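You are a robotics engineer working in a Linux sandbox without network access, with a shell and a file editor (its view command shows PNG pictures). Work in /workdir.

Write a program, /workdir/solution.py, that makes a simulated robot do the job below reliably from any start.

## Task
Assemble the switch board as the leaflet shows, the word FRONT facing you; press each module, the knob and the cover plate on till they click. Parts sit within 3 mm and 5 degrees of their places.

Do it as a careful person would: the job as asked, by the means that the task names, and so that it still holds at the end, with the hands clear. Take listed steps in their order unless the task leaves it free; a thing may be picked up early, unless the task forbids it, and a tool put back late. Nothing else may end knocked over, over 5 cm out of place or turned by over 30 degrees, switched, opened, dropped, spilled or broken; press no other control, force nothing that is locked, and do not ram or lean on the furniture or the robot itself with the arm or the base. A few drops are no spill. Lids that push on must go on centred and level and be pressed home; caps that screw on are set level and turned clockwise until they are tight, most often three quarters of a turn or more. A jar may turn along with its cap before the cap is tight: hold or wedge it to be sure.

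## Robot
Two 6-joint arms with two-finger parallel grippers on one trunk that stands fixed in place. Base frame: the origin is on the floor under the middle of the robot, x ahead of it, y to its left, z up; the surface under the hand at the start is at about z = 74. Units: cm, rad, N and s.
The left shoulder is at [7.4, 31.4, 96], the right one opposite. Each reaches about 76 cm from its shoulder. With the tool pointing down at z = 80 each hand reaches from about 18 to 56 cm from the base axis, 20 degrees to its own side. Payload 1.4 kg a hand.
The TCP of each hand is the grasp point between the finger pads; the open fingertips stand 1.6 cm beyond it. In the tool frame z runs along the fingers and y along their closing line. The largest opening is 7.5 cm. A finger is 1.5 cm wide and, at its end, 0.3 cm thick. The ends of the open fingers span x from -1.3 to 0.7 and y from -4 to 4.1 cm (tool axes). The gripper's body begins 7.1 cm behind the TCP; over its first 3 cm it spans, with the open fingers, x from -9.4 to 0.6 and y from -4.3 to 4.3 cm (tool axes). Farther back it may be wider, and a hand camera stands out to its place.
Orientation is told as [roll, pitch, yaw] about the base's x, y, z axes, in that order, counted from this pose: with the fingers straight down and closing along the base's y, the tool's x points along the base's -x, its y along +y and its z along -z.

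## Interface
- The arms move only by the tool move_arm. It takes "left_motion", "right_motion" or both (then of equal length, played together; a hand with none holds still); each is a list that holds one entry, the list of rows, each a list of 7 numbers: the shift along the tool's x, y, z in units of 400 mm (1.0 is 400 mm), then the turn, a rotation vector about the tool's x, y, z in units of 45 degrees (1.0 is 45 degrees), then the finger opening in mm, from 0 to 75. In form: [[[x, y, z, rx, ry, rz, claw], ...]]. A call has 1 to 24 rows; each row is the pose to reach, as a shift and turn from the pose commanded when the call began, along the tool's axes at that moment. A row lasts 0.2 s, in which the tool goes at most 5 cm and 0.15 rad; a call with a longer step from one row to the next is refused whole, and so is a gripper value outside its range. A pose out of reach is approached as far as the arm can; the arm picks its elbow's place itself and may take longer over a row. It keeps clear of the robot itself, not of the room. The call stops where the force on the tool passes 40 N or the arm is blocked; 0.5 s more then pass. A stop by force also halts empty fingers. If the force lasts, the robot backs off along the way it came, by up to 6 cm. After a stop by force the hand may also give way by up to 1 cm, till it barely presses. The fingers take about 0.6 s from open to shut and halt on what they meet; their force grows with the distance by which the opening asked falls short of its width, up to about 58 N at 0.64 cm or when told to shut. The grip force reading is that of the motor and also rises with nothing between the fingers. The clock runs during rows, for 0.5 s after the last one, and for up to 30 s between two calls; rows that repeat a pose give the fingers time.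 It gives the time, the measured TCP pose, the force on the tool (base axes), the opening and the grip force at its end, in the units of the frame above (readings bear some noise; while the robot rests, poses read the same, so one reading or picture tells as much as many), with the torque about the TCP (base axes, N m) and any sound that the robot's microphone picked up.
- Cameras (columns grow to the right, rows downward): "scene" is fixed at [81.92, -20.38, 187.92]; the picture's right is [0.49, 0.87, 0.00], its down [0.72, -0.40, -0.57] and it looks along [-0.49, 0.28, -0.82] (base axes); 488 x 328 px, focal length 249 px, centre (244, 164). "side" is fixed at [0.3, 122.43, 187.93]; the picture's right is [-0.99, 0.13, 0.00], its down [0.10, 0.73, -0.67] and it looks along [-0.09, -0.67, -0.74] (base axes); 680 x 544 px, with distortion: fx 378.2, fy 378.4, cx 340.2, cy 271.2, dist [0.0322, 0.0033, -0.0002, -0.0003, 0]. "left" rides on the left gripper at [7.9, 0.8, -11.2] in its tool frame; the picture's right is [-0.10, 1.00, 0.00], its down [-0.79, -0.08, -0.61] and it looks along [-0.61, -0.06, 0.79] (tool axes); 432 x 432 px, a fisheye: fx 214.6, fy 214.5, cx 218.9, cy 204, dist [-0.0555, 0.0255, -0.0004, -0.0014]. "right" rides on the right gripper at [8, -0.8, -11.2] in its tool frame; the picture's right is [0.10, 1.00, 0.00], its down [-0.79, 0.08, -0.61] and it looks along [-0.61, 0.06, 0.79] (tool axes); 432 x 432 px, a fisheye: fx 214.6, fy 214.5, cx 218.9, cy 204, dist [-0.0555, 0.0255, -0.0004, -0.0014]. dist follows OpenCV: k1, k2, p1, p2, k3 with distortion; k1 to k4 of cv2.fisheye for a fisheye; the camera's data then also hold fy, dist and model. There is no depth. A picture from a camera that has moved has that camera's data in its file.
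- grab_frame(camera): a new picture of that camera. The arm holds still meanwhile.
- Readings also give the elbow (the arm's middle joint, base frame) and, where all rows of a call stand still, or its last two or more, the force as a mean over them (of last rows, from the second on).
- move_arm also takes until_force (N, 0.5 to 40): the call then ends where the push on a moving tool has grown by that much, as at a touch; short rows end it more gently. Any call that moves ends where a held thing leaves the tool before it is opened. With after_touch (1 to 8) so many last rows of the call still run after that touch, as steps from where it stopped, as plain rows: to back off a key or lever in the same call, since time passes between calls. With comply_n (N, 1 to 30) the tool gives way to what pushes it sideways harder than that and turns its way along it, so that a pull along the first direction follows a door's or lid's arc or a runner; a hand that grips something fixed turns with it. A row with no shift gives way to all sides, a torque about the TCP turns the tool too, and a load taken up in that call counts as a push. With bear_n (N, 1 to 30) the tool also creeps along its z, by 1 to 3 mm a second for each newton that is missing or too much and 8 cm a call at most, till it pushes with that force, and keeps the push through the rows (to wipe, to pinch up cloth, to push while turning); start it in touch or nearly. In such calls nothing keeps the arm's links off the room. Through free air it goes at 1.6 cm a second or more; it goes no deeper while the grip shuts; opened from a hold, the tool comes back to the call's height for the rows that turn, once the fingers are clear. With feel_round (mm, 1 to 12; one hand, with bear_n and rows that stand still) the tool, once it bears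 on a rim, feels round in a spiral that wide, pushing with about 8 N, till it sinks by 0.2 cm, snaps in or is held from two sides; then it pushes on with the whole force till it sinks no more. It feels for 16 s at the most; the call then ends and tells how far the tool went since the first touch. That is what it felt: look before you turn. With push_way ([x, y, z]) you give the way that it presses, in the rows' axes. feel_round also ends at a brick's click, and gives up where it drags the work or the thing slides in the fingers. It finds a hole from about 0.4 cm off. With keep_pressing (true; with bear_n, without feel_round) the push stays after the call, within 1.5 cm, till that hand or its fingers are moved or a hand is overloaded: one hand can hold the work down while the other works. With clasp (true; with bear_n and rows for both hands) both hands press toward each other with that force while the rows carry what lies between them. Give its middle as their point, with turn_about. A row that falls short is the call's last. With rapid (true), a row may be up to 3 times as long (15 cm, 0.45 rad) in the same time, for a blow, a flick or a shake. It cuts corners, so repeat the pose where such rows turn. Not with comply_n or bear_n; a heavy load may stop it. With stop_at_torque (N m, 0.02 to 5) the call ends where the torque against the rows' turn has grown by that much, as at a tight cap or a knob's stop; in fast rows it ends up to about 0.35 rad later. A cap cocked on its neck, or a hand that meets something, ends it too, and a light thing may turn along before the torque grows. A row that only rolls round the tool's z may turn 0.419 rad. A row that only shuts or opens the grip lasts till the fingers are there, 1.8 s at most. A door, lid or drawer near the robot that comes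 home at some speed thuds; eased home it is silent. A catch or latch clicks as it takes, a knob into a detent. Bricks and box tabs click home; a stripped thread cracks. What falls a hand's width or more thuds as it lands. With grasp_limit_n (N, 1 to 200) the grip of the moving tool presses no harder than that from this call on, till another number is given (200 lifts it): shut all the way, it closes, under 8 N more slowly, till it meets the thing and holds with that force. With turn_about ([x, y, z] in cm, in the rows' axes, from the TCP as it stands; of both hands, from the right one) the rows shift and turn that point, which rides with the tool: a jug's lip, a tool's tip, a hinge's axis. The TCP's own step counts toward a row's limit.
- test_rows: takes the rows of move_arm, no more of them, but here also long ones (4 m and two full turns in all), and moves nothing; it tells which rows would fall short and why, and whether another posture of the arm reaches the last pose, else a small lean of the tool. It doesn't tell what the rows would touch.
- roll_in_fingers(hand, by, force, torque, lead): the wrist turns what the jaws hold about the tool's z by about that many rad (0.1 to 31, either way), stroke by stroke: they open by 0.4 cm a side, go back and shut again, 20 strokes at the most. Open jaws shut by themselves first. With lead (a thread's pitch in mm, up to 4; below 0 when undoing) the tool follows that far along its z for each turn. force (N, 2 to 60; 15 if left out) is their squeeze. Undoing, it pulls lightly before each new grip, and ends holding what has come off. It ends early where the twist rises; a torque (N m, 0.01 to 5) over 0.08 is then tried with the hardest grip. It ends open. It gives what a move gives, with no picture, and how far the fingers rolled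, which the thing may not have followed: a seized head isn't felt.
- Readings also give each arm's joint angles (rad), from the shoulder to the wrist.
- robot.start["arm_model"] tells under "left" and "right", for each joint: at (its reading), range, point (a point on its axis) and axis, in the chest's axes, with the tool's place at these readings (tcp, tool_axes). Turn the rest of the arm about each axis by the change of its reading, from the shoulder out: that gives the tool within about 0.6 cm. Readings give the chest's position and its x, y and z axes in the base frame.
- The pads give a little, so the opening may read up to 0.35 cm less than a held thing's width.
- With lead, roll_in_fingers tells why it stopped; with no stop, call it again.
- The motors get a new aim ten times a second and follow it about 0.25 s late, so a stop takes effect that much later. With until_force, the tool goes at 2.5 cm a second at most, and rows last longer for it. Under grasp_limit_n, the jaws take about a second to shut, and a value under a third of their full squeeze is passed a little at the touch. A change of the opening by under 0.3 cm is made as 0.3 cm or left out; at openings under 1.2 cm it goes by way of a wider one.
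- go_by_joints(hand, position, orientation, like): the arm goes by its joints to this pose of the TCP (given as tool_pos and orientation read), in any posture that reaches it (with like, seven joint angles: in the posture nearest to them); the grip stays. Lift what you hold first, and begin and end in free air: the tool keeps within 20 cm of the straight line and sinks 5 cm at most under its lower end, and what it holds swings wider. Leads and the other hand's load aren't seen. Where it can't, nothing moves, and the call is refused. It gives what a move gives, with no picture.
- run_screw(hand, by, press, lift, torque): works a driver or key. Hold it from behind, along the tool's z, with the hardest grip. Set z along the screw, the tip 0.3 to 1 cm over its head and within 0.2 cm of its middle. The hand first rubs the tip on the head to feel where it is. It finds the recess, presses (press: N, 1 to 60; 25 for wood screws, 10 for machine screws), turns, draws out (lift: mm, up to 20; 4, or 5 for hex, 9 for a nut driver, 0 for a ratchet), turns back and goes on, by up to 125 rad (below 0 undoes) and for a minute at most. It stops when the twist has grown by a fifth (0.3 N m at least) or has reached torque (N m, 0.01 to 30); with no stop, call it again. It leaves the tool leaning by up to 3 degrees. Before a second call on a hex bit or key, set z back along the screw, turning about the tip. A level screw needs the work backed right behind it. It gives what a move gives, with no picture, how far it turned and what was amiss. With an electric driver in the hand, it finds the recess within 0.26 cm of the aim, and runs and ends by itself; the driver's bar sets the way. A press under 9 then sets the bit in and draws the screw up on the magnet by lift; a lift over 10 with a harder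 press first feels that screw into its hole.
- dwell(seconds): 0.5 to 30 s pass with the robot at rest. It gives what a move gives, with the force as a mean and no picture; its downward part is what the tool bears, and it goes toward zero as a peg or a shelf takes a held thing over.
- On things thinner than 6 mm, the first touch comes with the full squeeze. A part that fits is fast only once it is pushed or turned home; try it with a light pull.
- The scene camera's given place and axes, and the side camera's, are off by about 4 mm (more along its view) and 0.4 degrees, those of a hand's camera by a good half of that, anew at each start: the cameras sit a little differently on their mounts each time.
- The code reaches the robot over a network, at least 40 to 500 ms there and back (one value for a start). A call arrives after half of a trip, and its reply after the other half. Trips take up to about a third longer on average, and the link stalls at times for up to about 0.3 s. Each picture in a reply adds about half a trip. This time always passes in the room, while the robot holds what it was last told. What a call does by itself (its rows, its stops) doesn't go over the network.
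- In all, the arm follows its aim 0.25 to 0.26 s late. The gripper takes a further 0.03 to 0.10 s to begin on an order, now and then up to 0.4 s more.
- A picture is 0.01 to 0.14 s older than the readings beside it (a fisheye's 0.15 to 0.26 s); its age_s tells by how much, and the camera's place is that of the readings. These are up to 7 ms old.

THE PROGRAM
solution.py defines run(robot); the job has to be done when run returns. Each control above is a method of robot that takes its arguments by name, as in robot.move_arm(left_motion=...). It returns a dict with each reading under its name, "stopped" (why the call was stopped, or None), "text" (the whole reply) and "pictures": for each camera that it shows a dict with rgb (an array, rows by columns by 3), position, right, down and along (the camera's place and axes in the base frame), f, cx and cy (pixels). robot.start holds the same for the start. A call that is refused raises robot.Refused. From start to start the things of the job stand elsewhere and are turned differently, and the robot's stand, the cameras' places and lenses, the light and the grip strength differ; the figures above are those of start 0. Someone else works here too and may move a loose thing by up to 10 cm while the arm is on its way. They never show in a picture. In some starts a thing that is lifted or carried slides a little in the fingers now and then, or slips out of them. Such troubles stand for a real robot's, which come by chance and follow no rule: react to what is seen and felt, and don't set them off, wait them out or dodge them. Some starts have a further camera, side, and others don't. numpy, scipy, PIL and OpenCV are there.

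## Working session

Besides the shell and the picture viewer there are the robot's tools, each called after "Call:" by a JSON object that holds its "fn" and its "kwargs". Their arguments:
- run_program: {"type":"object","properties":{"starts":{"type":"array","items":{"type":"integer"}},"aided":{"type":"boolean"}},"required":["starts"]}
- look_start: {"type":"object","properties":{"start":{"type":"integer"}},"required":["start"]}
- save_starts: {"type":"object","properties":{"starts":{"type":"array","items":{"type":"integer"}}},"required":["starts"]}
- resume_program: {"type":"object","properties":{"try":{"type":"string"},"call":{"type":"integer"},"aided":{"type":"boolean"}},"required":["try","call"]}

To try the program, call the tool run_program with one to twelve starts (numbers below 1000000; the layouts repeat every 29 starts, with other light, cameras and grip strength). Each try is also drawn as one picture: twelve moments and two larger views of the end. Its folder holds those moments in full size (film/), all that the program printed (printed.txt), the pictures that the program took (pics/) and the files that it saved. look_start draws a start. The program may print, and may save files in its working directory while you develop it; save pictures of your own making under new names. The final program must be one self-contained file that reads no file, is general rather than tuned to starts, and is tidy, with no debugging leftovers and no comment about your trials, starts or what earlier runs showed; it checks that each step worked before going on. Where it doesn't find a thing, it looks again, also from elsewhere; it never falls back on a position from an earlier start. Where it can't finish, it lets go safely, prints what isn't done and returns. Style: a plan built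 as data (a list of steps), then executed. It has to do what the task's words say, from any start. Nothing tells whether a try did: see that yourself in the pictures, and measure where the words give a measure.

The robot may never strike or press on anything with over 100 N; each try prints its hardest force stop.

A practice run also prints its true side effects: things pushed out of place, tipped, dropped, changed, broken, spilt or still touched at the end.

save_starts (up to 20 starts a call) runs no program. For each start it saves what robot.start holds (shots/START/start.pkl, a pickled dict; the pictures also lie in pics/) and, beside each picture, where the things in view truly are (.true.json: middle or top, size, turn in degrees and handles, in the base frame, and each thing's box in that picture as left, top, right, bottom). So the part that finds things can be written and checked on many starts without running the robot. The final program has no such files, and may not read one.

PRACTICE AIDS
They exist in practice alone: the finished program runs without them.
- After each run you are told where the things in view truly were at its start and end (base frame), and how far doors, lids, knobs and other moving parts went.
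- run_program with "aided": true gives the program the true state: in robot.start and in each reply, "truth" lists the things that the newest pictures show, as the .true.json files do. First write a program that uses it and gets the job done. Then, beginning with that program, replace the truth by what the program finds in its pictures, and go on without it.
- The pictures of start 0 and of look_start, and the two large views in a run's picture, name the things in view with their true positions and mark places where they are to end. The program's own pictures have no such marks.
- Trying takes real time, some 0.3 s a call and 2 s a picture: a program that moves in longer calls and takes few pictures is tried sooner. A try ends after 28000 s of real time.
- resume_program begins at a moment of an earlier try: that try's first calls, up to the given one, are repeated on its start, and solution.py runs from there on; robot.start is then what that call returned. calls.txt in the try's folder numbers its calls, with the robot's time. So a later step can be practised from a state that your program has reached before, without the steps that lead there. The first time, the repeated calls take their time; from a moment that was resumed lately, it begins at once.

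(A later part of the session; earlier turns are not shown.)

```bash
cd /workdir && ls -la . src dev runs shots | head -120 && cat mk.sh && wc -l src/*.py dev/*.py
```

```text
.:
total 92
drwxr-xr-x  9 agent agent  4096 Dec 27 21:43 .
drwxr-xr-x 22 root  root   4096 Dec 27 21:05 ..
drwxr-xr-x  2 agent agent  4096 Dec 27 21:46 dev
-rwxr-xr-x  1 agent agent   104 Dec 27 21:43 mk.sh
drwxr-xr-x  2 agent agent  4096 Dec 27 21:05 pics
drwxr-xr-x 14 agent agent  4096 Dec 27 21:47 runs
drwxr-xr-x 31 agent agent  4096 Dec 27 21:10 shots
-rw-r--r--  1 agent agent 46273 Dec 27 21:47 solution.py
drwxr-xr-x  2 agent agent  4096 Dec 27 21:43 src
drwxr-xr-x  3 agent agent  4096 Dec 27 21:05 start0
-rw-r--r--  1 agent agent   692 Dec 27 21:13 tools.py
drwxr-xr-x  2 agent agent  4096 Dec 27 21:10 v

dev:
total 80
drwxr-xr-x 2 agent agent 4096 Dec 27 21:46 .
drwxr-xr-x 9 agent agent 4096 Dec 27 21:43 ..
-rw-r--r-- 1 agent agent 1553 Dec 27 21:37 devlib.py
-rw-r--r-- 1 agent agent 2469 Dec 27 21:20 dims.py
-rw-r--r-- 1 agent agent  864 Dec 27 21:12 e1.py
-rw-r--r-- 1 agent agent 1965 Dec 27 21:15 e2.py
-rw-r--r-- 1 agent agent 1833 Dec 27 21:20 e3.py
-rw-r--r-- 1 agent agent 1289 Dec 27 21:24 e4.py
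-rw-r--r-- 1 agent agent 1234 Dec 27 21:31 e5.py
-rw-r--r-- 1 agent agent 2776 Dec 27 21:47 e6.py
-rw-r--r-- 1 agent agent 6159 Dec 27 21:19 fit0.py
-rw-r--r-- 1 agent agent 2848 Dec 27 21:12 kin0.py
-rw-r--r-- 1 agent agent  768 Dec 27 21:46 load.py
-rw-r--r-- 1 agent agent  191 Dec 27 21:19 load0.py
-rw-r--r-- 1 agent agent 1552 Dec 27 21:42 plantest.py
-rw-r--r-- 1 agent agent 5146 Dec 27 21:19 shape0.py
-rw-r--r-- 1 agent agent 1552 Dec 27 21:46 spy.py
-rw-r--r-- 1 agent agent  283 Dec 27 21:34 truth.py

runs:
total 56
drwxr-xr-x 14 agent agent 4096 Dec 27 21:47 .
drwxr-xr-x  9 agent agent 4096 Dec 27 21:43 ..
drwxr-xr-x  3 agent agent 4096 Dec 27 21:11 003_start2
drwxr-xr-x  4 agent agent 4096 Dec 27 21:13 004_start0
drwxr-xr-x  4 agent agent 4096 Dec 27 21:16 005_start0
drwxr-xr-x  4 agent agent 4096 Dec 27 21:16 005_start13
drwxr-xr-x  4 agent agent 4096 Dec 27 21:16 005_start3
drwxr-xr-x  4 agent agent 4096 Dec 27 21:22 006_start3
drwxr-xr-x  4 agent agent 4096 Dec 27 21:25 007_start17
drwxr-xr-x  4 agent agent 4096 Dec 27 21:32 008_start30
drwxr-xr-x  4 agent agent 4096 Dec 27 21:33 008_start31
drwxr-xr-x  4 agent agent 4096 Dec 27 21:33 008_start32
drwxr-xr-x  4 agent agent 4096 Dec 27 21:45 009_start30
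drwxr-xr-x  4 agent agent 4096 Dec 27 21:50 010_start30

shots:
total 124
drwxr-xr-x 31 agent agent 4096 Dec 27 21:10 .
drwxr-xr-x  9 agent agent 4096 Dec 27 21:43 ..
drwxr-xr-x  3 agent agent 4096 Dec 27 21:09 0
drwxr-xr-x  3 agent agent 4096 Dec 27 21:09 1
drwxr-xr-x  3 agent agent 4096 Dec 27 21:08 10
drwxr-xr-x  3 agent agent 4096 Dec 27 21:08 11
drwxr-xr-x  3 agent agent 4096 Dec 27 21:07 12
drwxr-xr-x  3 agent agent 4096 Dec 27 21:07 13
drwxr-xr-x  3 agent agent 4096 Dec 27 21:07 14
drwxr-xr-x  3 agent agent 4096 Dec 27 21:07 15
drwxr-xr-x  3 agent agent 4096 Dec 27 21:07 16
drwxr-xr-x  3 agent agent 4096 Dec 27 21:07 17
drwxr-xr-x  3 agent agent 4096 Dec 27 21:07 18
drwxr-xr-x  3 agent agent 4096 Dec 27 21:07 19
drwxr-xr-x  3 agent agent 4096 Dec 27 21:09 2
drwxr-xr-x  3 agent agent 4096 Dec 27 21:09 20
drwxr-xr-x  3 agent agent 4096 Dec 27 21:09 21
drwxr-xr-x  3 agent agent 4096 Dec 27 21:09 22
drwxr-xr-x  3 agent agent 4096 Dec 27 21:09 23
drwxr-xr-x  3 agent agent 4096 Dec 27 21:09 24
drwxr-xr-x  3 agent agent 4096 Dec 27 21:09 25
drwxr-xr-x  3 agent agent 4096 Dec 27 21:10 26
drwxr-xr-x  3 agent agent 4096 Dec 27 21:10 27
drwxr-xr-x  3 agent agent 4096 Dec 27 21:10 28
drwxr-xr-x  3 agent agent 4096 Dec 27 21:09 3
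drwxr-xr-x  3 agent agent 4096 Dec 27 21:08 4
drwxr-xr-x  3 agent agent 4096 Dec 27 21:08 5
drwxr-xr-x  3 agent agent 4096 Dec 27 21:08 6
drwxr-xr-x  3 agent agent 4096 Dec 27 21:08 7
drwxr-xr-x  3 agent agent 4096 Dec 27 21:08 8
drwxr-xr-x  3 agent agent 4096 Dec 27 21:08 9

src:
total 60
drwxr-xr-x 2 agent agent 4096 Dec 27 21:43 .
drwxr-xr-x 9 agent agent 4096 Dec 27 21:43 ..
-rw-r--r-- 1 agent agent 2487 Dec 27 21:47 a_geometry.py
-rw-r--r-- 1 agent agent 8063 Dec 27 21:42 b_parts.py
-rw-r--r-- 1 agent agent 4789 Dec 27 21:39 c0_view.py
-rw-r--r-- 1 agent agent 5744 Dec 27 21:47 c1_fit.py
-rw-r--r-- 1 agent agent 3233 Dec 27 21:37 d0_kinematics.py
-rw-r--r-- 1 agent agent 5310 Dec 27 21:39 d1_arm.py
-rw-r--r-- 1 agent agent 8056 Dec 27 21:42 e_grasp.py
-rw-r--r-- 1 agent agent 2710 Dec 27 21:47 f_bench.py
#!/bin/sh
cd /workdir; cat src/*.py > solution.py; for f in "$@"; do cat dev/$f.py >> solution.py; done
   96 src/a_geometry.py
  155 src/b_parts.py
   98 src/c0_view.py
   88 src/c1_fit.py
   62 src/d0_kinematics.py
  110 src/d1_arm.py
  144 src/e_grasp.py
   67 src/f_bench.py
   22 dev/devlib.py
   36 dev/dims.py
   17 dev/e1.py
   36 dev/e2.py
   37 dev/e3.py
   21 dev/e4.py
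   21 dev/e5.py
   35 dev/e6.py
   91 dev/fit0.py
   60 dev/kin0.py
   18 dev/load.py
    4 dev/load0.py
   25 dev/plantest.py
   87 dev/shape0.py
   24 dev/spy.py
    7 dev/truth.py
 1361 total
```

```bash
cd /workdir && cat src/a_geometry.py src/b_parts.py
```

```text
import cmath
import functools
import math
from collections import namedtuple

import cv2
import numpy as np
from scipy.linalg import block_diag
from scipy.spatial.transform import Rotation

# ---------------------------------------------------------------- geometry (cm, degrees)

X, Y, Z = np.eye(3)
FINGERS_DOWN = np.diag([-1.0, 1.0, -1.0])


def turn(vector):
    """The rotation matrix of a rotation vector (rad)."""
    return cv2.Rodrigues(np.asarray(vector, float))[0]


def turn_vector(rotation):
    sine = 0.5 * (rotation - rotation.T)[[2, 0, 1], [1, 2, 0]]
    angle = math.atan2(np.linalg.norm(sine), (np.trace(rotation) - 1) / 2)
    return sine / np.sinc(angle / math.pi) if angle < 3 else Rotation.from_matrix(rotation).as_rotvec()


def square(matrix):
    """The rotation nearest to a matrix."""
    left, _, right = np.linalg.svd(matrix)
    return left @ right


def about(axis, degrees):
    return turn(np.asarray(axis) * math.radians(degrees))


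def pose(rotation=None, place=(0, 0, 0)):
    matrix = np.eye(4)
    if rotation is not None:
        matrix[:3, :3] = rotation
    matrix[:3, 3] = place
    return matrix


def inverse(matrix):
    return pose(matrix[:3, :3].T, -matrix[:3, :3].T @ matrix[:3, 3])


def apply(matrix, points):
    return np.asarray(points, float) @ matrix[:3, :3].T + matrix[:3, 3]


def shifted(matrix, shift):
    return pose(matrix[:3, :3], matrix[:3, 3] + shift)


def turned(matrix, rotation, pivot):
    """A pose after a rotation about a point."""
    return pose(rotation @ matrix[:3, :3], pivot + rotation @ (matrix[:3, 3] - pivot))


def difference(a, b):
    """The shift and the turn (rad) that lead from pose b to pose a."""
    return np.r_[a[:3, 3] - b[:3, 3], turn_vector(a[:3, :3] @ b[:3, :3].T)]


def nudged(matrix, change):
    return pose(square(turn(change[3:]) @ matrix[:3, :3]), matrix[:3, 3] + change[:3])


def blend(a, b, share):
    return nudged(a, share * difference(b, a))


def apart(a, b):
    """Distance and angle between two poses."""
    change = difference(a, b)
    return float(np.linalg.norm(change[:3])), math.degrees(np.linalg.norm(change[3:]))


def heading(vector):
    return math.degrees(math.atan2(vector[1], vector[0]))


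def wrap(degrees, period=360):
    return (degrees + period / 2) % period - period / 2


def unit(vectors):
    return vectors / np.maximum(np.linalg.norm(vectors, axis=-1, keepdims=True), 1e-9)


def reach2d(a, b):
    return math.hypot(a[0] - b[0], a[1] - b[1])


# ---------------------------------------------------------------- the things of the job

WHITE, RED, GREEN, DARK, CREAM, SHADE, TEAL, WOOD, GROUND = range(9)
Solid = namedtuple("Solid", "low high paint round")
Grip = namedtuple("Grip", "point axis width depths")
Kind = namedtuple("Kind", "name shape rests symmetry grips")


def box(width, length, bottom, top, paint, x=0.0, y=0.0):
    return Solid((x - width / 2, y - length / 2, bottom), (x + width / 2, y + length / 2, top), paint, False)


def disc(diameter, bottom, top, paint, x=0.0, y=0.0):
    return box(diameter, diameter, bottom, top, paint, x, y)._replace(round=True)


def outline(solid, spacing):
    """Points along a solid's edges, with the edges' directions."""
    low, high = np.array(solid.low), np.array(solid.high)
    levels = (high[2],) if high[2] - low[2] < 0.05 else (low[2], high[2])
    if solid.round:
        radius = (high[0] - low[0]) / 2
        angles = np.linspace(0, 2 * math.pi, max(8, int(7 * radius / spacing)), endpoint=False)
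        ring = np.c_[np.cos(angles), np.sin(angles), 0 * angles]
        return np.vstack([np.c_[radius * ring + [*(low + high)[:2] / 2, z], np.cross(Z, ring)] for z in levels])
    lines = []
    for axis in range(len(levels) + 1):
        spans = [(low[0], high[0]), (low[1], high[1]), levels]
        count = max(1, int((high[axis] - low[axis]) / spacing))
        spans[axis] = low[axis] + (high[axis] - low[axis]) * (np.arange(count) + 0.5) / count
        points = np.stack(np.meshgrid(*spans), -1).reshape(-1, 3)
        lines.append(np.c_[points, np.tile(np.eye(3)[axis], (len(points), 1))])
    return np.vstack(lines)


class Shape:
    """A rigid thing made of boxes and upright cylinders; SHADE patches stand for holes."""

    def __init__(self, solids, spacing=0.25):
        self.solids = solids
        self.low, self.high, self.paint, self.round = (np.array(column) for column in zip(*solids))
        self.bounds = np.array([self.low.min(0), self.high.max(0)])
        self.middle = self.bounds.mean(0)
        self.radius = np.linalg.norm(self.bounds[1] - self.middle)
        self.points, self.tangents = np.hsplit(np.vstack([outline(solid, spacing) for solid in solids]), 2)

    def cast(self, origin, rays):
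        """Where rays first meet the shape: the distance, the solid and the axis of the face."""
        rays = np.where(np.abs(rays) < 1e-9, 1e-9, rays)
        a, b = ((corner - origin).T[:, :, None] / rays.T[:, None] for corner in (self.low, self.high))
        enter, leave = np.minimum(a, b), np.maximum(a, b)
        for index in np.flatnonzero(self.round):
            offset = (origin - (self.low[index] + self.high[index]) / 2)[:2]
            radius = (self.high[index, 0] - self.low[index, 0]) / 2
            level, along = (rays[:, :2] ** 2).sum(1), rays[:, :2] @ offset
            root = along ** 2 - level * (offset @ offset - radius ** 2)
            half = np.where(root > 0, np.sqrt(np.abs(root)), -1.0)
            enter[:2, index], leave[:2, index] = (-along - half) / level, (-along + half) / level
        near = enter.max(0)
        near = np.where((near < leave.min(0)) & (near > 0), near, np.inf)
        solid, ray = near.argmin(0), np.arange(len(rays))
        return near[solid, ray], solid, enter[:, solid, ray].argmax(0)

    def distance(self, points):
        """How far points lie outside the shape."""
        half = (self.high - self.low) / 2
        beyond = np.abs(points[..., None, :] - self.low - half) - half
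        radial = np.linalg.norm((beyond + half)[..., self.round, :2], axis=-1) - half[self.round, 0]
        beyond[..., self.round, :2] = np.stack([radial, np.minimum(radial, 0)], -1)
        outside = np.linalg.norm(np.maximum(beyond, 0), axis=-1) + np.minimum(beyond.max(-1), 0)
        holes = self.paint == SHADE
        in_hole = -beyond[..., holes, :2].max(-1).min(-1, initial=np.inf)
        return np.maximum(outside[..., ~holes].min(-1), in_hole)


TABLE = 74.0
PITCH, BACK_ROW, FRONT_ROW = 2.25, 3.85, -3.85
FRAME_TOP, BODY, HEAD_TOP, KNOB_TOP, COVER_TOP = 4.0, 2.2, 3.25, 1.7, 0.8
TRAY_FLOOR, RAILS = 0.4, 2.2
SLOTS = [(-2.5, BACK_ROW, 1), (-1.5, BACK_ROW, 1), (-0.5, BACK_ROW, 1), (0.5, BACK_ROW, 1), (2, BACK_ROW, 2),
         (-2.5, FRONT_ROW, 1), (-1.5, FRONT_ROW, 1), (0, FRONT_ROW, 2), (1.5, FRONT_ROW, 1), (2.5, FRONT_ROW, 1)]
UPRIGHT, ON_SIDE, ON_END, ON_HEAD = np.eye(3), about(Y, 85), about(X, 83.5), about(Y, 180)


def module_kind(name, pitches, paint, marks=(), symmetry=2):
    width, middle = pitches * PITCH - 0.06, (BODY + HEAD_TOP) / 2
    solids = [box(pitches * PITCH - 0.45, 4.0, 0, BODY, DARK), box(width, 4.5, BODY, HEAD_TOP, paint), *marks]
    grips = [Grip((0, 0, middle), Y, 4.5, (0.55, -0.1)), Grip((0, 0, middle), X, width, (0.55,)),
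             Grip((0, 0, HEAD_TOP / 2), Z, HEAD_TOP + 0.1, (0.5, -0.1))]
    rests = [UPRIGHT, ON_SIDE, ON_SIDE.T, ON_END, ON_END.T, ON_HEAD]
    return Kind(name, Shape(solids), rests, symmetry, grips)


def knob_kind():
    solids = [disc(2.7, 0, KNOB_TOP, DARK), disc(1.6, KNOB_TOP, KNOB_TOP + 0.01, WHITE)]
    grips = [Grip((0, 0, KNOB_TOP / 2), about(Z, angle) @ Y, 2.7, (0.3, -0.2, -0.55)) for angle in range(0, 180, 15)]
    grips.append(Grip((0, 0, KNOB_TOP / 2), Z, KNOB_TOP, (0.5,)))
    return Kind("knob", Shape(solids), [UPRIGHT, about(Y, 90), ON_HEAD], 24, grips)


def frame_kind():
    solids = [box(17, 15.2, 0, FRAME_TOP, CREAM)]
    solids += [box(pitches * PITCH - 0.3, 4.12, FRAME_TOP, FRAME_TOP + 0.01, SHADE, column * PITCH, row)
               for column, row, pitches in SLOTS]
    grips = [Grip((0, -6.76, 3.2), Y, 1.69, (0.3,)), Grip((4.5, 6.76, 3.2), Y, 1.69, (0.3,))]
    grips += [Grip((x, row, 3.2), X, 1.9, (0.3,)) for x in (-7.55, 7.55) for row in (BACK_ROW, FRONT_ROW)]
    return Kind("frame", Shape(solids, 0.4), [UPRIGHT], 1, grips)


def cover_kind():
    solids = [box(2.41, 17, 0, COVER_TOP, WOOD, x) for x in (-8.19, 8.19)] + [box(14, 2.88, 0, COVER_TOP, WOOD)]
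    solids += [box(14, 2.22, 0, COVER_TOP, WOOD, 0, y) for y in (-7.39, 7.39)]
    grips = [Grip((0, 0, COVER_TOP / 2), Y, 2.88, (0.1,))]
    grips += [Grip((x, row, COVER_TOP / 2), X, 2.41, (0.1,)) for x in (-8.19, 8.19) for row in (BACK_ROW, FRONT_ROW)]
    return Kind("cover", Shape(solids, 0.4), [UPRIGHT], 2, grips)


def tray_kind(name, width, length):
    solids = [box(width - 0.7, length - 0.7, 0, TRAY_FLOOR, TEAL)]
    solids += [box(0.35, length - 2, 0, 1.4, TEAL, side * (width - 0.35) / 2) for side in (-1, 1)]
    solids += [box(width - 2, 0.35, 0, 1.4, TEAL, 0, side * (length - 0.35) / 2) for side in (-1, 1)]
    return Kind(name, Shape(solids, 0.9), [UPRIGHT], 2, [])


WHITE_SWITCH = module_kind("white switch", 1, WHITE)
RED_SWITCH = module_kind("red switch", 1, RED)
PILOT_LIGHT = module_kind("pilot light", 1, GREEN)
BLANK = module_kind("blank", 1, DARK)
REGULATOR = module_kind("fan regulator", 2, WHITE, [disc(0.55, HEAD_TOP, 4.3, DARK)])
OUTLET = module_kind("outlet", 2, WHITE, [disc(size, HEAD_TOP, HEAD_TOP + 0.01, DARK, x, y) for size, x, y in
                                          ((0.7, 0, 1.17), (0.5, -0.95, -0.87), (0.5, 0.95, -0.87))], 1)
KNOB, FRAME, COVER = knob_kind(), frame_kind(), cover_kind()
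MODULE_TRAY, COVER_TRAY = tray_kind("module tray", 27, 25), tray_kind("cover tray", 25, 25)

RESTING = (3, 3, 0.03, 0.003, 0.003, 0.5)
IN_HAND = (0.4, 0.2, 0.4, 0.02, 0.1, 0.015)
ANYHOW = (0.5, 0.5, 0.8, 0.06, 0.06, 0.1)


class Thing:
    """A thing, where it is taken to be, and how far a picture may change that (cm, rad)."""

    def __init__(self, kind, place, slack=RESTING):
        self.kind, self.shape, self.pose, self.slack = kind, kind.shape, place, slack

    @property
    def middle(self):
        return apply(self.pose, self.shape.middle)


def resting(kind, rotation, spot, floor):
    """The pose of a thing that lies on a floor with its middle over a spot."""
    middle = rotation @ kind.shape.middle
    return pose(rotation, (spot[0] - middle[0], spot[1] - middle[1], floor - (kind.shape.points @ rotation[2]).min()))
```

```bash
cd /workdir && cat src/c0_view.py src/c1_fit.py
```

```text
# ---------------------------------------------------------------- pictures

FINGER = [(-0.7, 1.6, 0.3), (-2.1, 0.1, 0.8), (-3.5, -1.4, 1.35), (-5.3, -3.4, 2.6), (-9.6, -5.0, 3.0), (-9.6, -8, 3.0)]
FINGER_FRONT, FINGERTIP = 0.65, 1.6


def finger_sections(gap, side):
    """The corners of a finger's cross-sections, from its tip to its root."""
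    return np.array([[(x, side * (gap / 2 + y), z) for x in (back, FINGER_FRONT) for y in (0, thickness)]
                     for back, z, thickness in FINGER])


def sample(image, pixels):
    pixels = pixels.astype(np.float32)
    return cv2.remap(image, pixels[..., 0], pixels[..., 1], cv2.INTER_LINEAR)


def camera_reading(picture):
    return pose(square(np.array([picture["right"], picture["down"], picture["along"]]).T), picture["position"])


class View:
    """A picture of a hand's camera, and the true pose of that hand as far as it is known."""

    def __init__(self, picture, mount, tool, gap):
        self.rgb = picture["rgb"]
        self.focus = np.array([picture["f"], picture["fy"]])
        self.centre = np.array([picture["cx"], picture["cy"]])
        self.lens = [*picture["dist"][::-1], 1]
        self.mount, self.tool = mount, tool
        self.image = cv2.GaussianBlur(self.rgb.astype(np.float32), (0, 0), 0.6)
        self.free = self.free_pixels(gap)
        self.odds = colour_odds(self.image, self.free)

    @property
    def camera(self):
        return self.tool @ self.mount

    def project(self, points):
        """The pixels of points in the camera's frame."""
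        off_axis = np.hypot(points[..., 0], points[..., 1]) + 1e-9
        angle = np.arctan2(off_axis, points[..., 2])
        scale = angle * np.polyval(self.lens, angle ** 2) / off_axis
        return points[..., :2] * scale[..., None] * self.focus + self.centre

    def rays(self, pixels):
        offset = (pixels - self.centre) / self.focus
        angle = bent = np.linalg.norm(offset, axis=-1) + 1e-9
        for _ in range(3):
            angle = bent / np.polyval(self.lens, angle ** 2)
        return np.concatenate([offset * (np.sin(angle) / bent)[..., None], np.cos(angle)[..., None]], -1)

    def pixels(self, points):
        return self.project(apply(inverse(self.camera), points))

    def on_level(self, pixels, height):
        """Where the rays of pixels meet a level plane."""
        rays = self.rays(pixels) @ self.camera[:3, :3].T
        return self.camera[:3, 3] + rays * (height - self.camera[2, 3]) / np.minimum(rays[..., 2:], -1e-3)

    def free_pixels(self, gap):
        """The part of the picture that lies within the lens and beside the fingers."""
        free = np.zeros(self.rgb.shape[:2], np.uint8)
        cv2.circle(free, np.rint(self.centre).astype(int), 226, 1, -1)
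        free[:3], free[268:] = 0, 0
        for side in (-1, 1):
            corners = np.rint(self.project(apply(inverse(self.mount), finger_sections(gap, side)))).astype(np.int32)
            for pair in zip(corners, corners[1:]):
                cv2.fillConvexPoly(free, cv2.convexHull(np.vstack(pair)), 0)
        return cv2.erode(free, np.ones((7, 7), np.uint8)).astype(np.float32)

    def shows(self, pixels):
        return sample(self.free, pixels.reshape(1, -1, 2))[0] > 0.99

    def cast(self, things, rays):
        """For each ray: the distance, the thing, the paint and the face that it meets."""
        distance = np.full(len(rays), np.inf)
        who, paint, face = (np.full(len(rays), value) for value in (-1, GROUND, -1))
        for number, thing in enumerate(things):
            camera = inverse(thing.pose) @ self.camera
            local, middle = rays @ camera[:3, :3].T, thing.shape.middle - camera[:3, 3]
            near = np.flatnonzero(middle @ middle - (local @ middle) ** 2 < thing.shape.radius ** 2)
            if len(near):
                length, solid, axis = thing.shape.cast(camera[:3, 3], local[near])
                first = length < distance[near]
                near, solid = near[first], solid[first]
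                distance[near], who[near] = length[first], number
                paint[near], face[near] = thing.shape.paint[solid], axis[first]
        paint[(paint == CREAM) & (face != 2)] = SHADE
        return distance, who, paint, face


def colour_odds(image, free):
    L=np.log(image+8); r=L[...,0]-L[...,1]; b=L[...,2]-L[...,1]; i=L.mean(2)
    M=[(0,0,5.2,.08,.08,.35),(1.2,0,4,.35,.15,.6),(-.8,-.55,4.6,.3,.2,.6),(0,.06,3.9,.1,.1,.55),(.03,-.15,5.1,.07,.09,.5),(.05,-.2,4.2,.08,.1,.6),(-.45,.1,4.2,.17,.08,.6),(.38,-.4,4.3,.12,.17,.5)]
    P=np.stack([np.exp(-.5*(((r-m[0])/m[3])**2+((b-m[1])/m[4])**2+((i-m[2])/m[5])**2))/(m[3]*m[4]*m[5])+1e-3 for m in M],-1)
    P/=P.max(2,keepdims=True); return np.dstack([P,np.maximum(P[...,TEAL],P[...,WOOD])]).astype(np.float32)

# ---------------------------------------------------------------- laying the things' edges on a picture

Edges = namedtuple("Edges", "owner points pixels normals before after")


def visible_edges(view, things, others=()):
    """The edge points of things that the picture should show, with the paints on their two sides."""
    owner = np.concatenate([np.full(len(thing.shape.points), number) for number, thing in enumerate(things)])
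    points = np.vstack([thing.shape.points for thing in things])
    poses = [inverse(view.camera) @ thing.pose for thing in things]
    seen = np.vstack([apply(place, thing.shape.points) for place, thing in zip(poses, things)])
    tangents = np.vstack([thing.shape.tangents @ place[:3, :3].T for place, thing in zip(poses, things)])
    pixels = view.project(seen)
    keep = view.shows(pixels)
    owner, points, seen, tangents, pixels = (column[keep] for column in (owner, points, seen, tangents, pixels))
    normals = unit(view.project(seen + 0.01 * tangents) - pixels)[:, ::-1] * (1, -1)
    rays = np.vstack([unit(seen), view.rays(pixels - 1.3 * normals), view.rays(pixels + 1.3 * normals)])
    distance, who, paint, face = (column.reshape(3, -1) for column in view.cast([*things, *others], rays))
    crease = (face[1] != face[2]) & (paint[1] <= DARK)
    keep = (distance[0] > np.linalg.norm(seen, axis=1) - 0.06) & ((paint[1] != paint[2]) | crease)
    keep &= (who[1] == owner) | (who[2] == owner)
    return Edges(*(column[keep] for column in (owner, points, pixels, normals, paint[1], paint[2])))


def find_edges(view, edges, reach):
    """Across each edge, the offset of the likeliest step in the picture, and how well it fits the paints."""
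    steps = np.arange(-reach - 2, reach + 2.01, 0.5)
    line = edges.pixels[:, None] + edges.normals[:, None] * steps[:, None]
    along = (edges.normals[:, ::-1] * (1, -1))[:, None]
    colours = sum(sample(view.image, line + along * shift) for shift in (-1.2, 0, 1.2)) / 3
    contrast = np.linalg.norm(colours[:, 6:-2] - colours[:, 2:-6], axis=2)
    column, row = np.clip(np.rint(line).astype(int), 0, len(view.image) - 1).transpose(2, 0, 1)
    before = view.odds[row[:, :-8], column[:, :-8], edges.before[:, None]]
    after = view.odds[row[:, 8:], column[:, 8:], edges.after[:, None]]
    offsets = steps[4:-4]
    worth = contrast / (contrast + 15) * (0.15 + before) * (0.15 + after) * np.exp(-0.5 * (offsets / reach) ** 2)
    worth = (worth * view.free[row[:, 4:-4], column[:, 4:-4]])[:, 1:-1]
    worth *= (contrast[:, 1:-1] >= contrast[:, :-2]) & (contrast[:, 1:-1] > contrast[:, 2:])
    best, index = worth.argmax(1), np.arange(len(line))
    left, peak, right = (contrast[index, best + step] for step in range(3))
    between = np.clip(0.5 * (left - right) / np.minimum(left - 2 * peak + right, -1e-6), -1, 1)
    return offsets[best + 1] + 0.5 * between, worth[index, best]


def fit(view, things, hand_spread, reaches, others=()):
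    """Move the hand and the things till the edges match; returns how unsure the hand's pose is then."""
    expected_tool, expected = view.tool, [thing.pose for thing in things]
    size = 6 * (len(things) + 1)
    for reach in reaches:
        edges = visible_edges(view, things, others)
        if not len(edges.owner):
            return hand_spread
        offsets, worth = find_edges(view, edges, reach)
        targets, scale = edges.pixels + edges.normals * offsets[:, None], max(0.6, reach / 4)
        for _ in range(2):
            poses, to_camera = np.array([thing.pose for thing in things])[edges.owner], inverse(view.camera)
            points = np.einsum("nij,nj->ni", poses[:, :3, :3], edges.points) + poses[:, :3, 3]
            seen = view.project(apply(to_camera, points) + np.vstack([0 * X, 1e-3 * to_camera[:3, :3].T])[:, None])
            slope = ((seen[1:] - seen[0]) * edges.normals).sum(2).T * 1e3
            miss = ((targets - seen[0]) * edges.normals).sum(1)
            weight = 0.5 * worth / (1 + (miss / scale) ** 2) ** 2 / scale ** 2
            loose = np.array([thing.slack is not IN_HAND for thing in things])[edges.owner]
            rows = np.zeros((len(miss), len(things) + 1, 6))
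            rows[:, 0] = -np.c_[slope, np.cross(points - view.tool[:3, 3], slope)] * loose[:, None]
            rows[np.arange(len(miss)), edges.owner + 1] = np.c_[slope, np.cross(points - poses[:, :3, 3], slope)]
            rows = rows.reshape(-1, size)
            priors = block_diag(np.linalg.inv(hand_spread), *(stiffness(thing, view, reach) for thing in things))
            drift = np.concatenate([difference(view.tool, expected_tool),
                                    *(difference(thing.pose, place) for thing, place in zip(things, expected))])
            normal = rows.T @ (rows * weight[:, None]) + priors
            step = np.linalg.solve(normal, rows.T @ (weight * miss) - priors @ drift).reshape(-1, 6)
            moved = nudged(view.tool, step[0])
            carried, view.tool = moved @ inverse(view.tool), moved
            for number, thing in enumerate(things):
                thing.pose = nudged(thing.pose, step[number + 1])
                if thing.slack is IN_HAND:
                    thing.pose, expected[number] = carried @ thing.pose, carried @ expected[number]
    return np.linalg.inv(normal)[:6, :6]


def stiffness(thing, view, reach):
    """How firmly a thing keeps its pose; in the wide first rounds the scene moves as one."""
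    if thing.slack is IN_HAND:
        axes = np.kron(np.eye(2), view.tool[:3, :3])
        return axes / np.square(thing.slack) @ axes.T
    together = thing.slack is RESTING and reach > 8
    return np.diag(1 / np.square(np.minimum(thing.slack, (0.06, 0.06, 1, 1, 1, 0.015)) if together else thing.slack))
```

```bash
cd /workdir && cat src/d0_kinematics.py src/d1_arm.py
```

```text
# ---------------------------------------------------------------- arms

JOINTS = [0, 1, 3, 4, 5, 6]
ELBOW_NEARLY_STRAIGHT = 0.5


class Kinematics:
    """One arm: a swing, three pitch joints in one plane, a sideways bend and a roll."""

    def __init__(self, start, side):
        model, chest = start["arm_model"][side], np.array(start["chest position"])
        self.home = np.array(model["at"])[JOINTS]
        self.limits = np.array(model["range"])[JOINTS]
        self.limits[2, 0] = ELBOW_NEARLY_STRAIGHT
        self.points = np.array(model["point"])[JOINTS] + chest
        self.axes = unit(np.array(model["axis"])[JOINTS])
        self.home_tool = pose(square(np.array(model["tool_axes"]).T), np.array(model["tcp"]) + chest)
        self.base, self.ahead = self.points[0], np.cross(self.axes[1], Z)
        wrist = self.points[5] + self.axes[5] * ((self.points[4] - self.points[5]) @ self.axes[5])
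        self.wrist = apply(inverse(self.home_tool), wrist)
        self.links = [self.in_plane(link) for link in np.diff([*self.points[:4], wrist], axis=0)]

    def in_plane(self, vector):
        return complex(vector @ self.ahead, vector[2])

    def chain(self, angles):
        """The tool's pose, and its motion (shift, turn) for each joint."""
        moved, points, axes = np.eye(4), [], []
        for point, axis, change in zip(self.points, self.axes, angles - self.home):
            points.append(apply(moved, point))
            axes.append(moved[:3, :3] @ axis)
            moved = moved @ turned(np.eye(4), turn(axis * change), point)
        tool = moved @ self.home_tool
        return tool, np.hstack([np.cross(axes, tool[:3, 3] - points), axes]).T

    def tool(self, angles):
        return self.chain(angles)[0]

    def angles(self, tool):
        """The joint angles for a pose of the tool; the elbow is straight where the arm is too short."""
        shoulder, upper, fore, hand = self.links
        wrist = apply(tool, self.wrist) - self.base
        swing = wrap(heading(wrist) - heading(self.ahead))
        back = about(Z, -swing)
        change = back @ tool[:3, :3] @ self.home_tool[:3, :3].T
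        roll_axis, side = change @ self.axes[5], self.axes[1]
        bend = math.asin(side @ self.axes[5]) - math.asin(min(1, max(-1, side @ roll_axis)))
        pitch = cmath.phase(self.in_plane(roll_axis) / self.in_plane(self.axes[5]))
        span = self.in_plane(back @ wrist) - shoulder - hand * cmath.rect(1, pitch)
        cosine = (abs(span) ** 2 - abs(upper) ** 2 - abs(fore) ** 2) / (2 * abs(upper * fore))
        elbow = -math.acos(min(1, max(-1, cosine))) - cmath.phase(fore / upper)
        lift = cmath.phase(span / (upper + fore * cmath.rect(1, elbow)))
        rest = turn(-self.axes[4] * bend) @ turn(side * pitch) @ change
        roll = turn_vector(rest) @ self.axes[5]
        angles = self.home + [math.radians(swing) * self.axes[0, 2], -lift, -elbow, lift + elbow - pitch, bend, roll]
        middle = self.limits.mean(1)
        return middle + wrap(angles - middle, 2 * math.pi)

    def margin(self, angles):
        """How far the joints stay from the ends of their ranges (rad)."""
        return np.minimum(angles - self.limits[:, 0], self.limits[:, 1] - angles).min()


class Trouble(Exception):
    """A step did not go as it should."""


WIDE_OPEN = 7.5
JOINT_STIFFNESS = np.array([80, 80, 80, 10, 10, 10])
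JOINT_FRICTION = np.array([0.006, 0.012, -0.010, 0.009, -0.009, 0.009])
FADING = (1, 1, -0.85, -0.85, 0.65, 0.65, -0.45, -0.45, 0.25, 0)
POSTURE_ERROR = np.diag(np.square([0.25, 0.25, 0.25, 0.016, 0.016, 0.016]))


class Arm:
    """Moves one hand. Poses are true ones: the errors of the joints' readings are learnt from pictures."""

    def __init__(self, robot, side):
        self.robot, self.side, self.reply = robot, side, robot.start
        self.model = Kinematics(robot.start, side)
        self.aim, self.opening = self.reading, WIDE_OPEN
        self.mount = inverse(self.reading) @ camera_reading(robot.start["pictures"][side])
        self.offsets, self.offsets_spread = np.zeros(6), np.diag(np.square([0.004, 0.01, 0.01, 0.04, 0.04, 0.05]))
        self.local_error = None

    @property
    def reading(self):
        rotation = Rotation.from_euler("xyz", self.reply[self.side + "_orientation"]).as_matrix()
        return pose(rotation @ FINGERS_DOWN, self.reply[self.side + "_tool_pos"])

    @property
    def gap(self):
        return self.reply[self.side + "_finger_gap"]

    @property
    def tool(self):
        return self.true_pose(self.reading)

    def true_pose(self, reading):
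        tool = self.model.tool(self.model.angles(reading) + self.offsets)
        return tool if self.local_error is None else tool @ self.local_error

    def angles(self, tool):
        """The joint readings at which the hand truly has this pose."""
        tool = tool if self.local_error is None else tool @ inverse(self.local_error)
        return self.model.angles(tool) - self.offsets

    def margin(self, tool):
        return self.model.margin(self.angles(tool))

    def view(self):
        picture = self.robot.grab_frame(camera=self.side)["pictures"][self.side]
        return View(picture, self.mount, self.true_pose(camera_reading(picture) @ inverse(self.mount)), self.gap)

    def locate(self, view, things, reaches):
        """Fit the things to a picture, and learn from it where the hand truly is."""
        expected = view.tool
        angles = self.angles(expected)
        motion = self.model.chain(angles + self.offsets)[1]
        shared = self.offsets_spread @ motion.T * (self.local_error is None)
        before = motion @ shared + POSTURE_ERROR
        after = fit(view, things, before, reaches)
        gain = shared @ np.linalg.inv(before)
        self.offsets = self.offsets + gain @ difference(view.tool, expected)
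        self.offsets_spread = self.offsets_spread - gain @ (before - after) @ gain.T
        self.local_error = inverse(self.model.tool(angles + self.offsets)) @ view.tool

    def send(self, path, **options):
        """Play joint angles as rows, one every 0.2 s."""
        for first in range(0, len(path), 24):
            places, rows = [self.model.tool(angles) for angles in path[first:first + 24]], []
            for place in places:
                step = inverse(self.aim) @ place
                rows.append([*step[:3, 3] / 40, *turn_vector(step[:3, :3]) / (math.pi / 4), 10 * self.opening])
            self.reply = self.robot.move_arm(**{self.side + "_motion": [np.array(rows).tolist()]}, **options)
            self.aim = self.reading if self.reply["stopped"] else places[-1]
            if self.reply["stopped"]:
                raise Trouble(f"the {self.side} arm stopped: {self.reply['stopped']}")

    def eased(self, waypoints, pace=1.0):
        """Rows that lead from the present aim through waypoints, starting and ending gently."""
        waypoints = np.array([self.model.angles(self.aim), *waypoints])
        places = [self.model.tool(angles) for angles in waypoints]
        rows = [max(*np.divide(apart(a, b), (4.2, 7.2)), np.abs(change).max() / 0.15, 1e-6) / pace
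                for a, b, change in zip(places, places[1:], np.diff(waypoints, axis=0))]
        progress = np.r_[0, np.cumsum(rows)]
        time = np.linspace(0, 1, math.ceil(1.5 * progress[-1]) + 2)[1:]
        wanted = progress[-1] * time ** 2 * (3 - 2 * time)
        return list(np.array([np.interp(wanted, progress, column) for column in waypoints.T]).T)

    def line(self, goal):
        """Joint angles along the straight way to a pose."""
        if self.margin(goal) < 0:
            raise Trouble(f"a pose is out of the {self.side} arm's reach")
        start = self.true_pose(self.aim)
        return [self.angles(blend(start, goal, share)) for share in (0.25, 0.5, 0.75, 1)]

    def move(self, goal, pace=0.4, shake=0.0):
        """Go straight to a pose; a fading shake at the end frees the joints from their friction."""
        path = self.eased(self.line(goal), pace)
        ending = FADING if shake else (0, 0)
        self.send(path + [path[-1] + shake * share * JOINT_FRICTION for share in ending])

    def set_fingers(self, opening):
        self.opening = min(opening, WIDE_OPEN)
        self.send([self.model.angles(self.aim)] * 4)

    def pushing(self, tool, force):
        """Joint angles with which the hand, held up at a pose, presses straight down with a force."""
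        angles = self.angles(tool)
        return angles - force * self.model.chain(angles)[1][2] / 100 / JOINT_STIFFNESS
```

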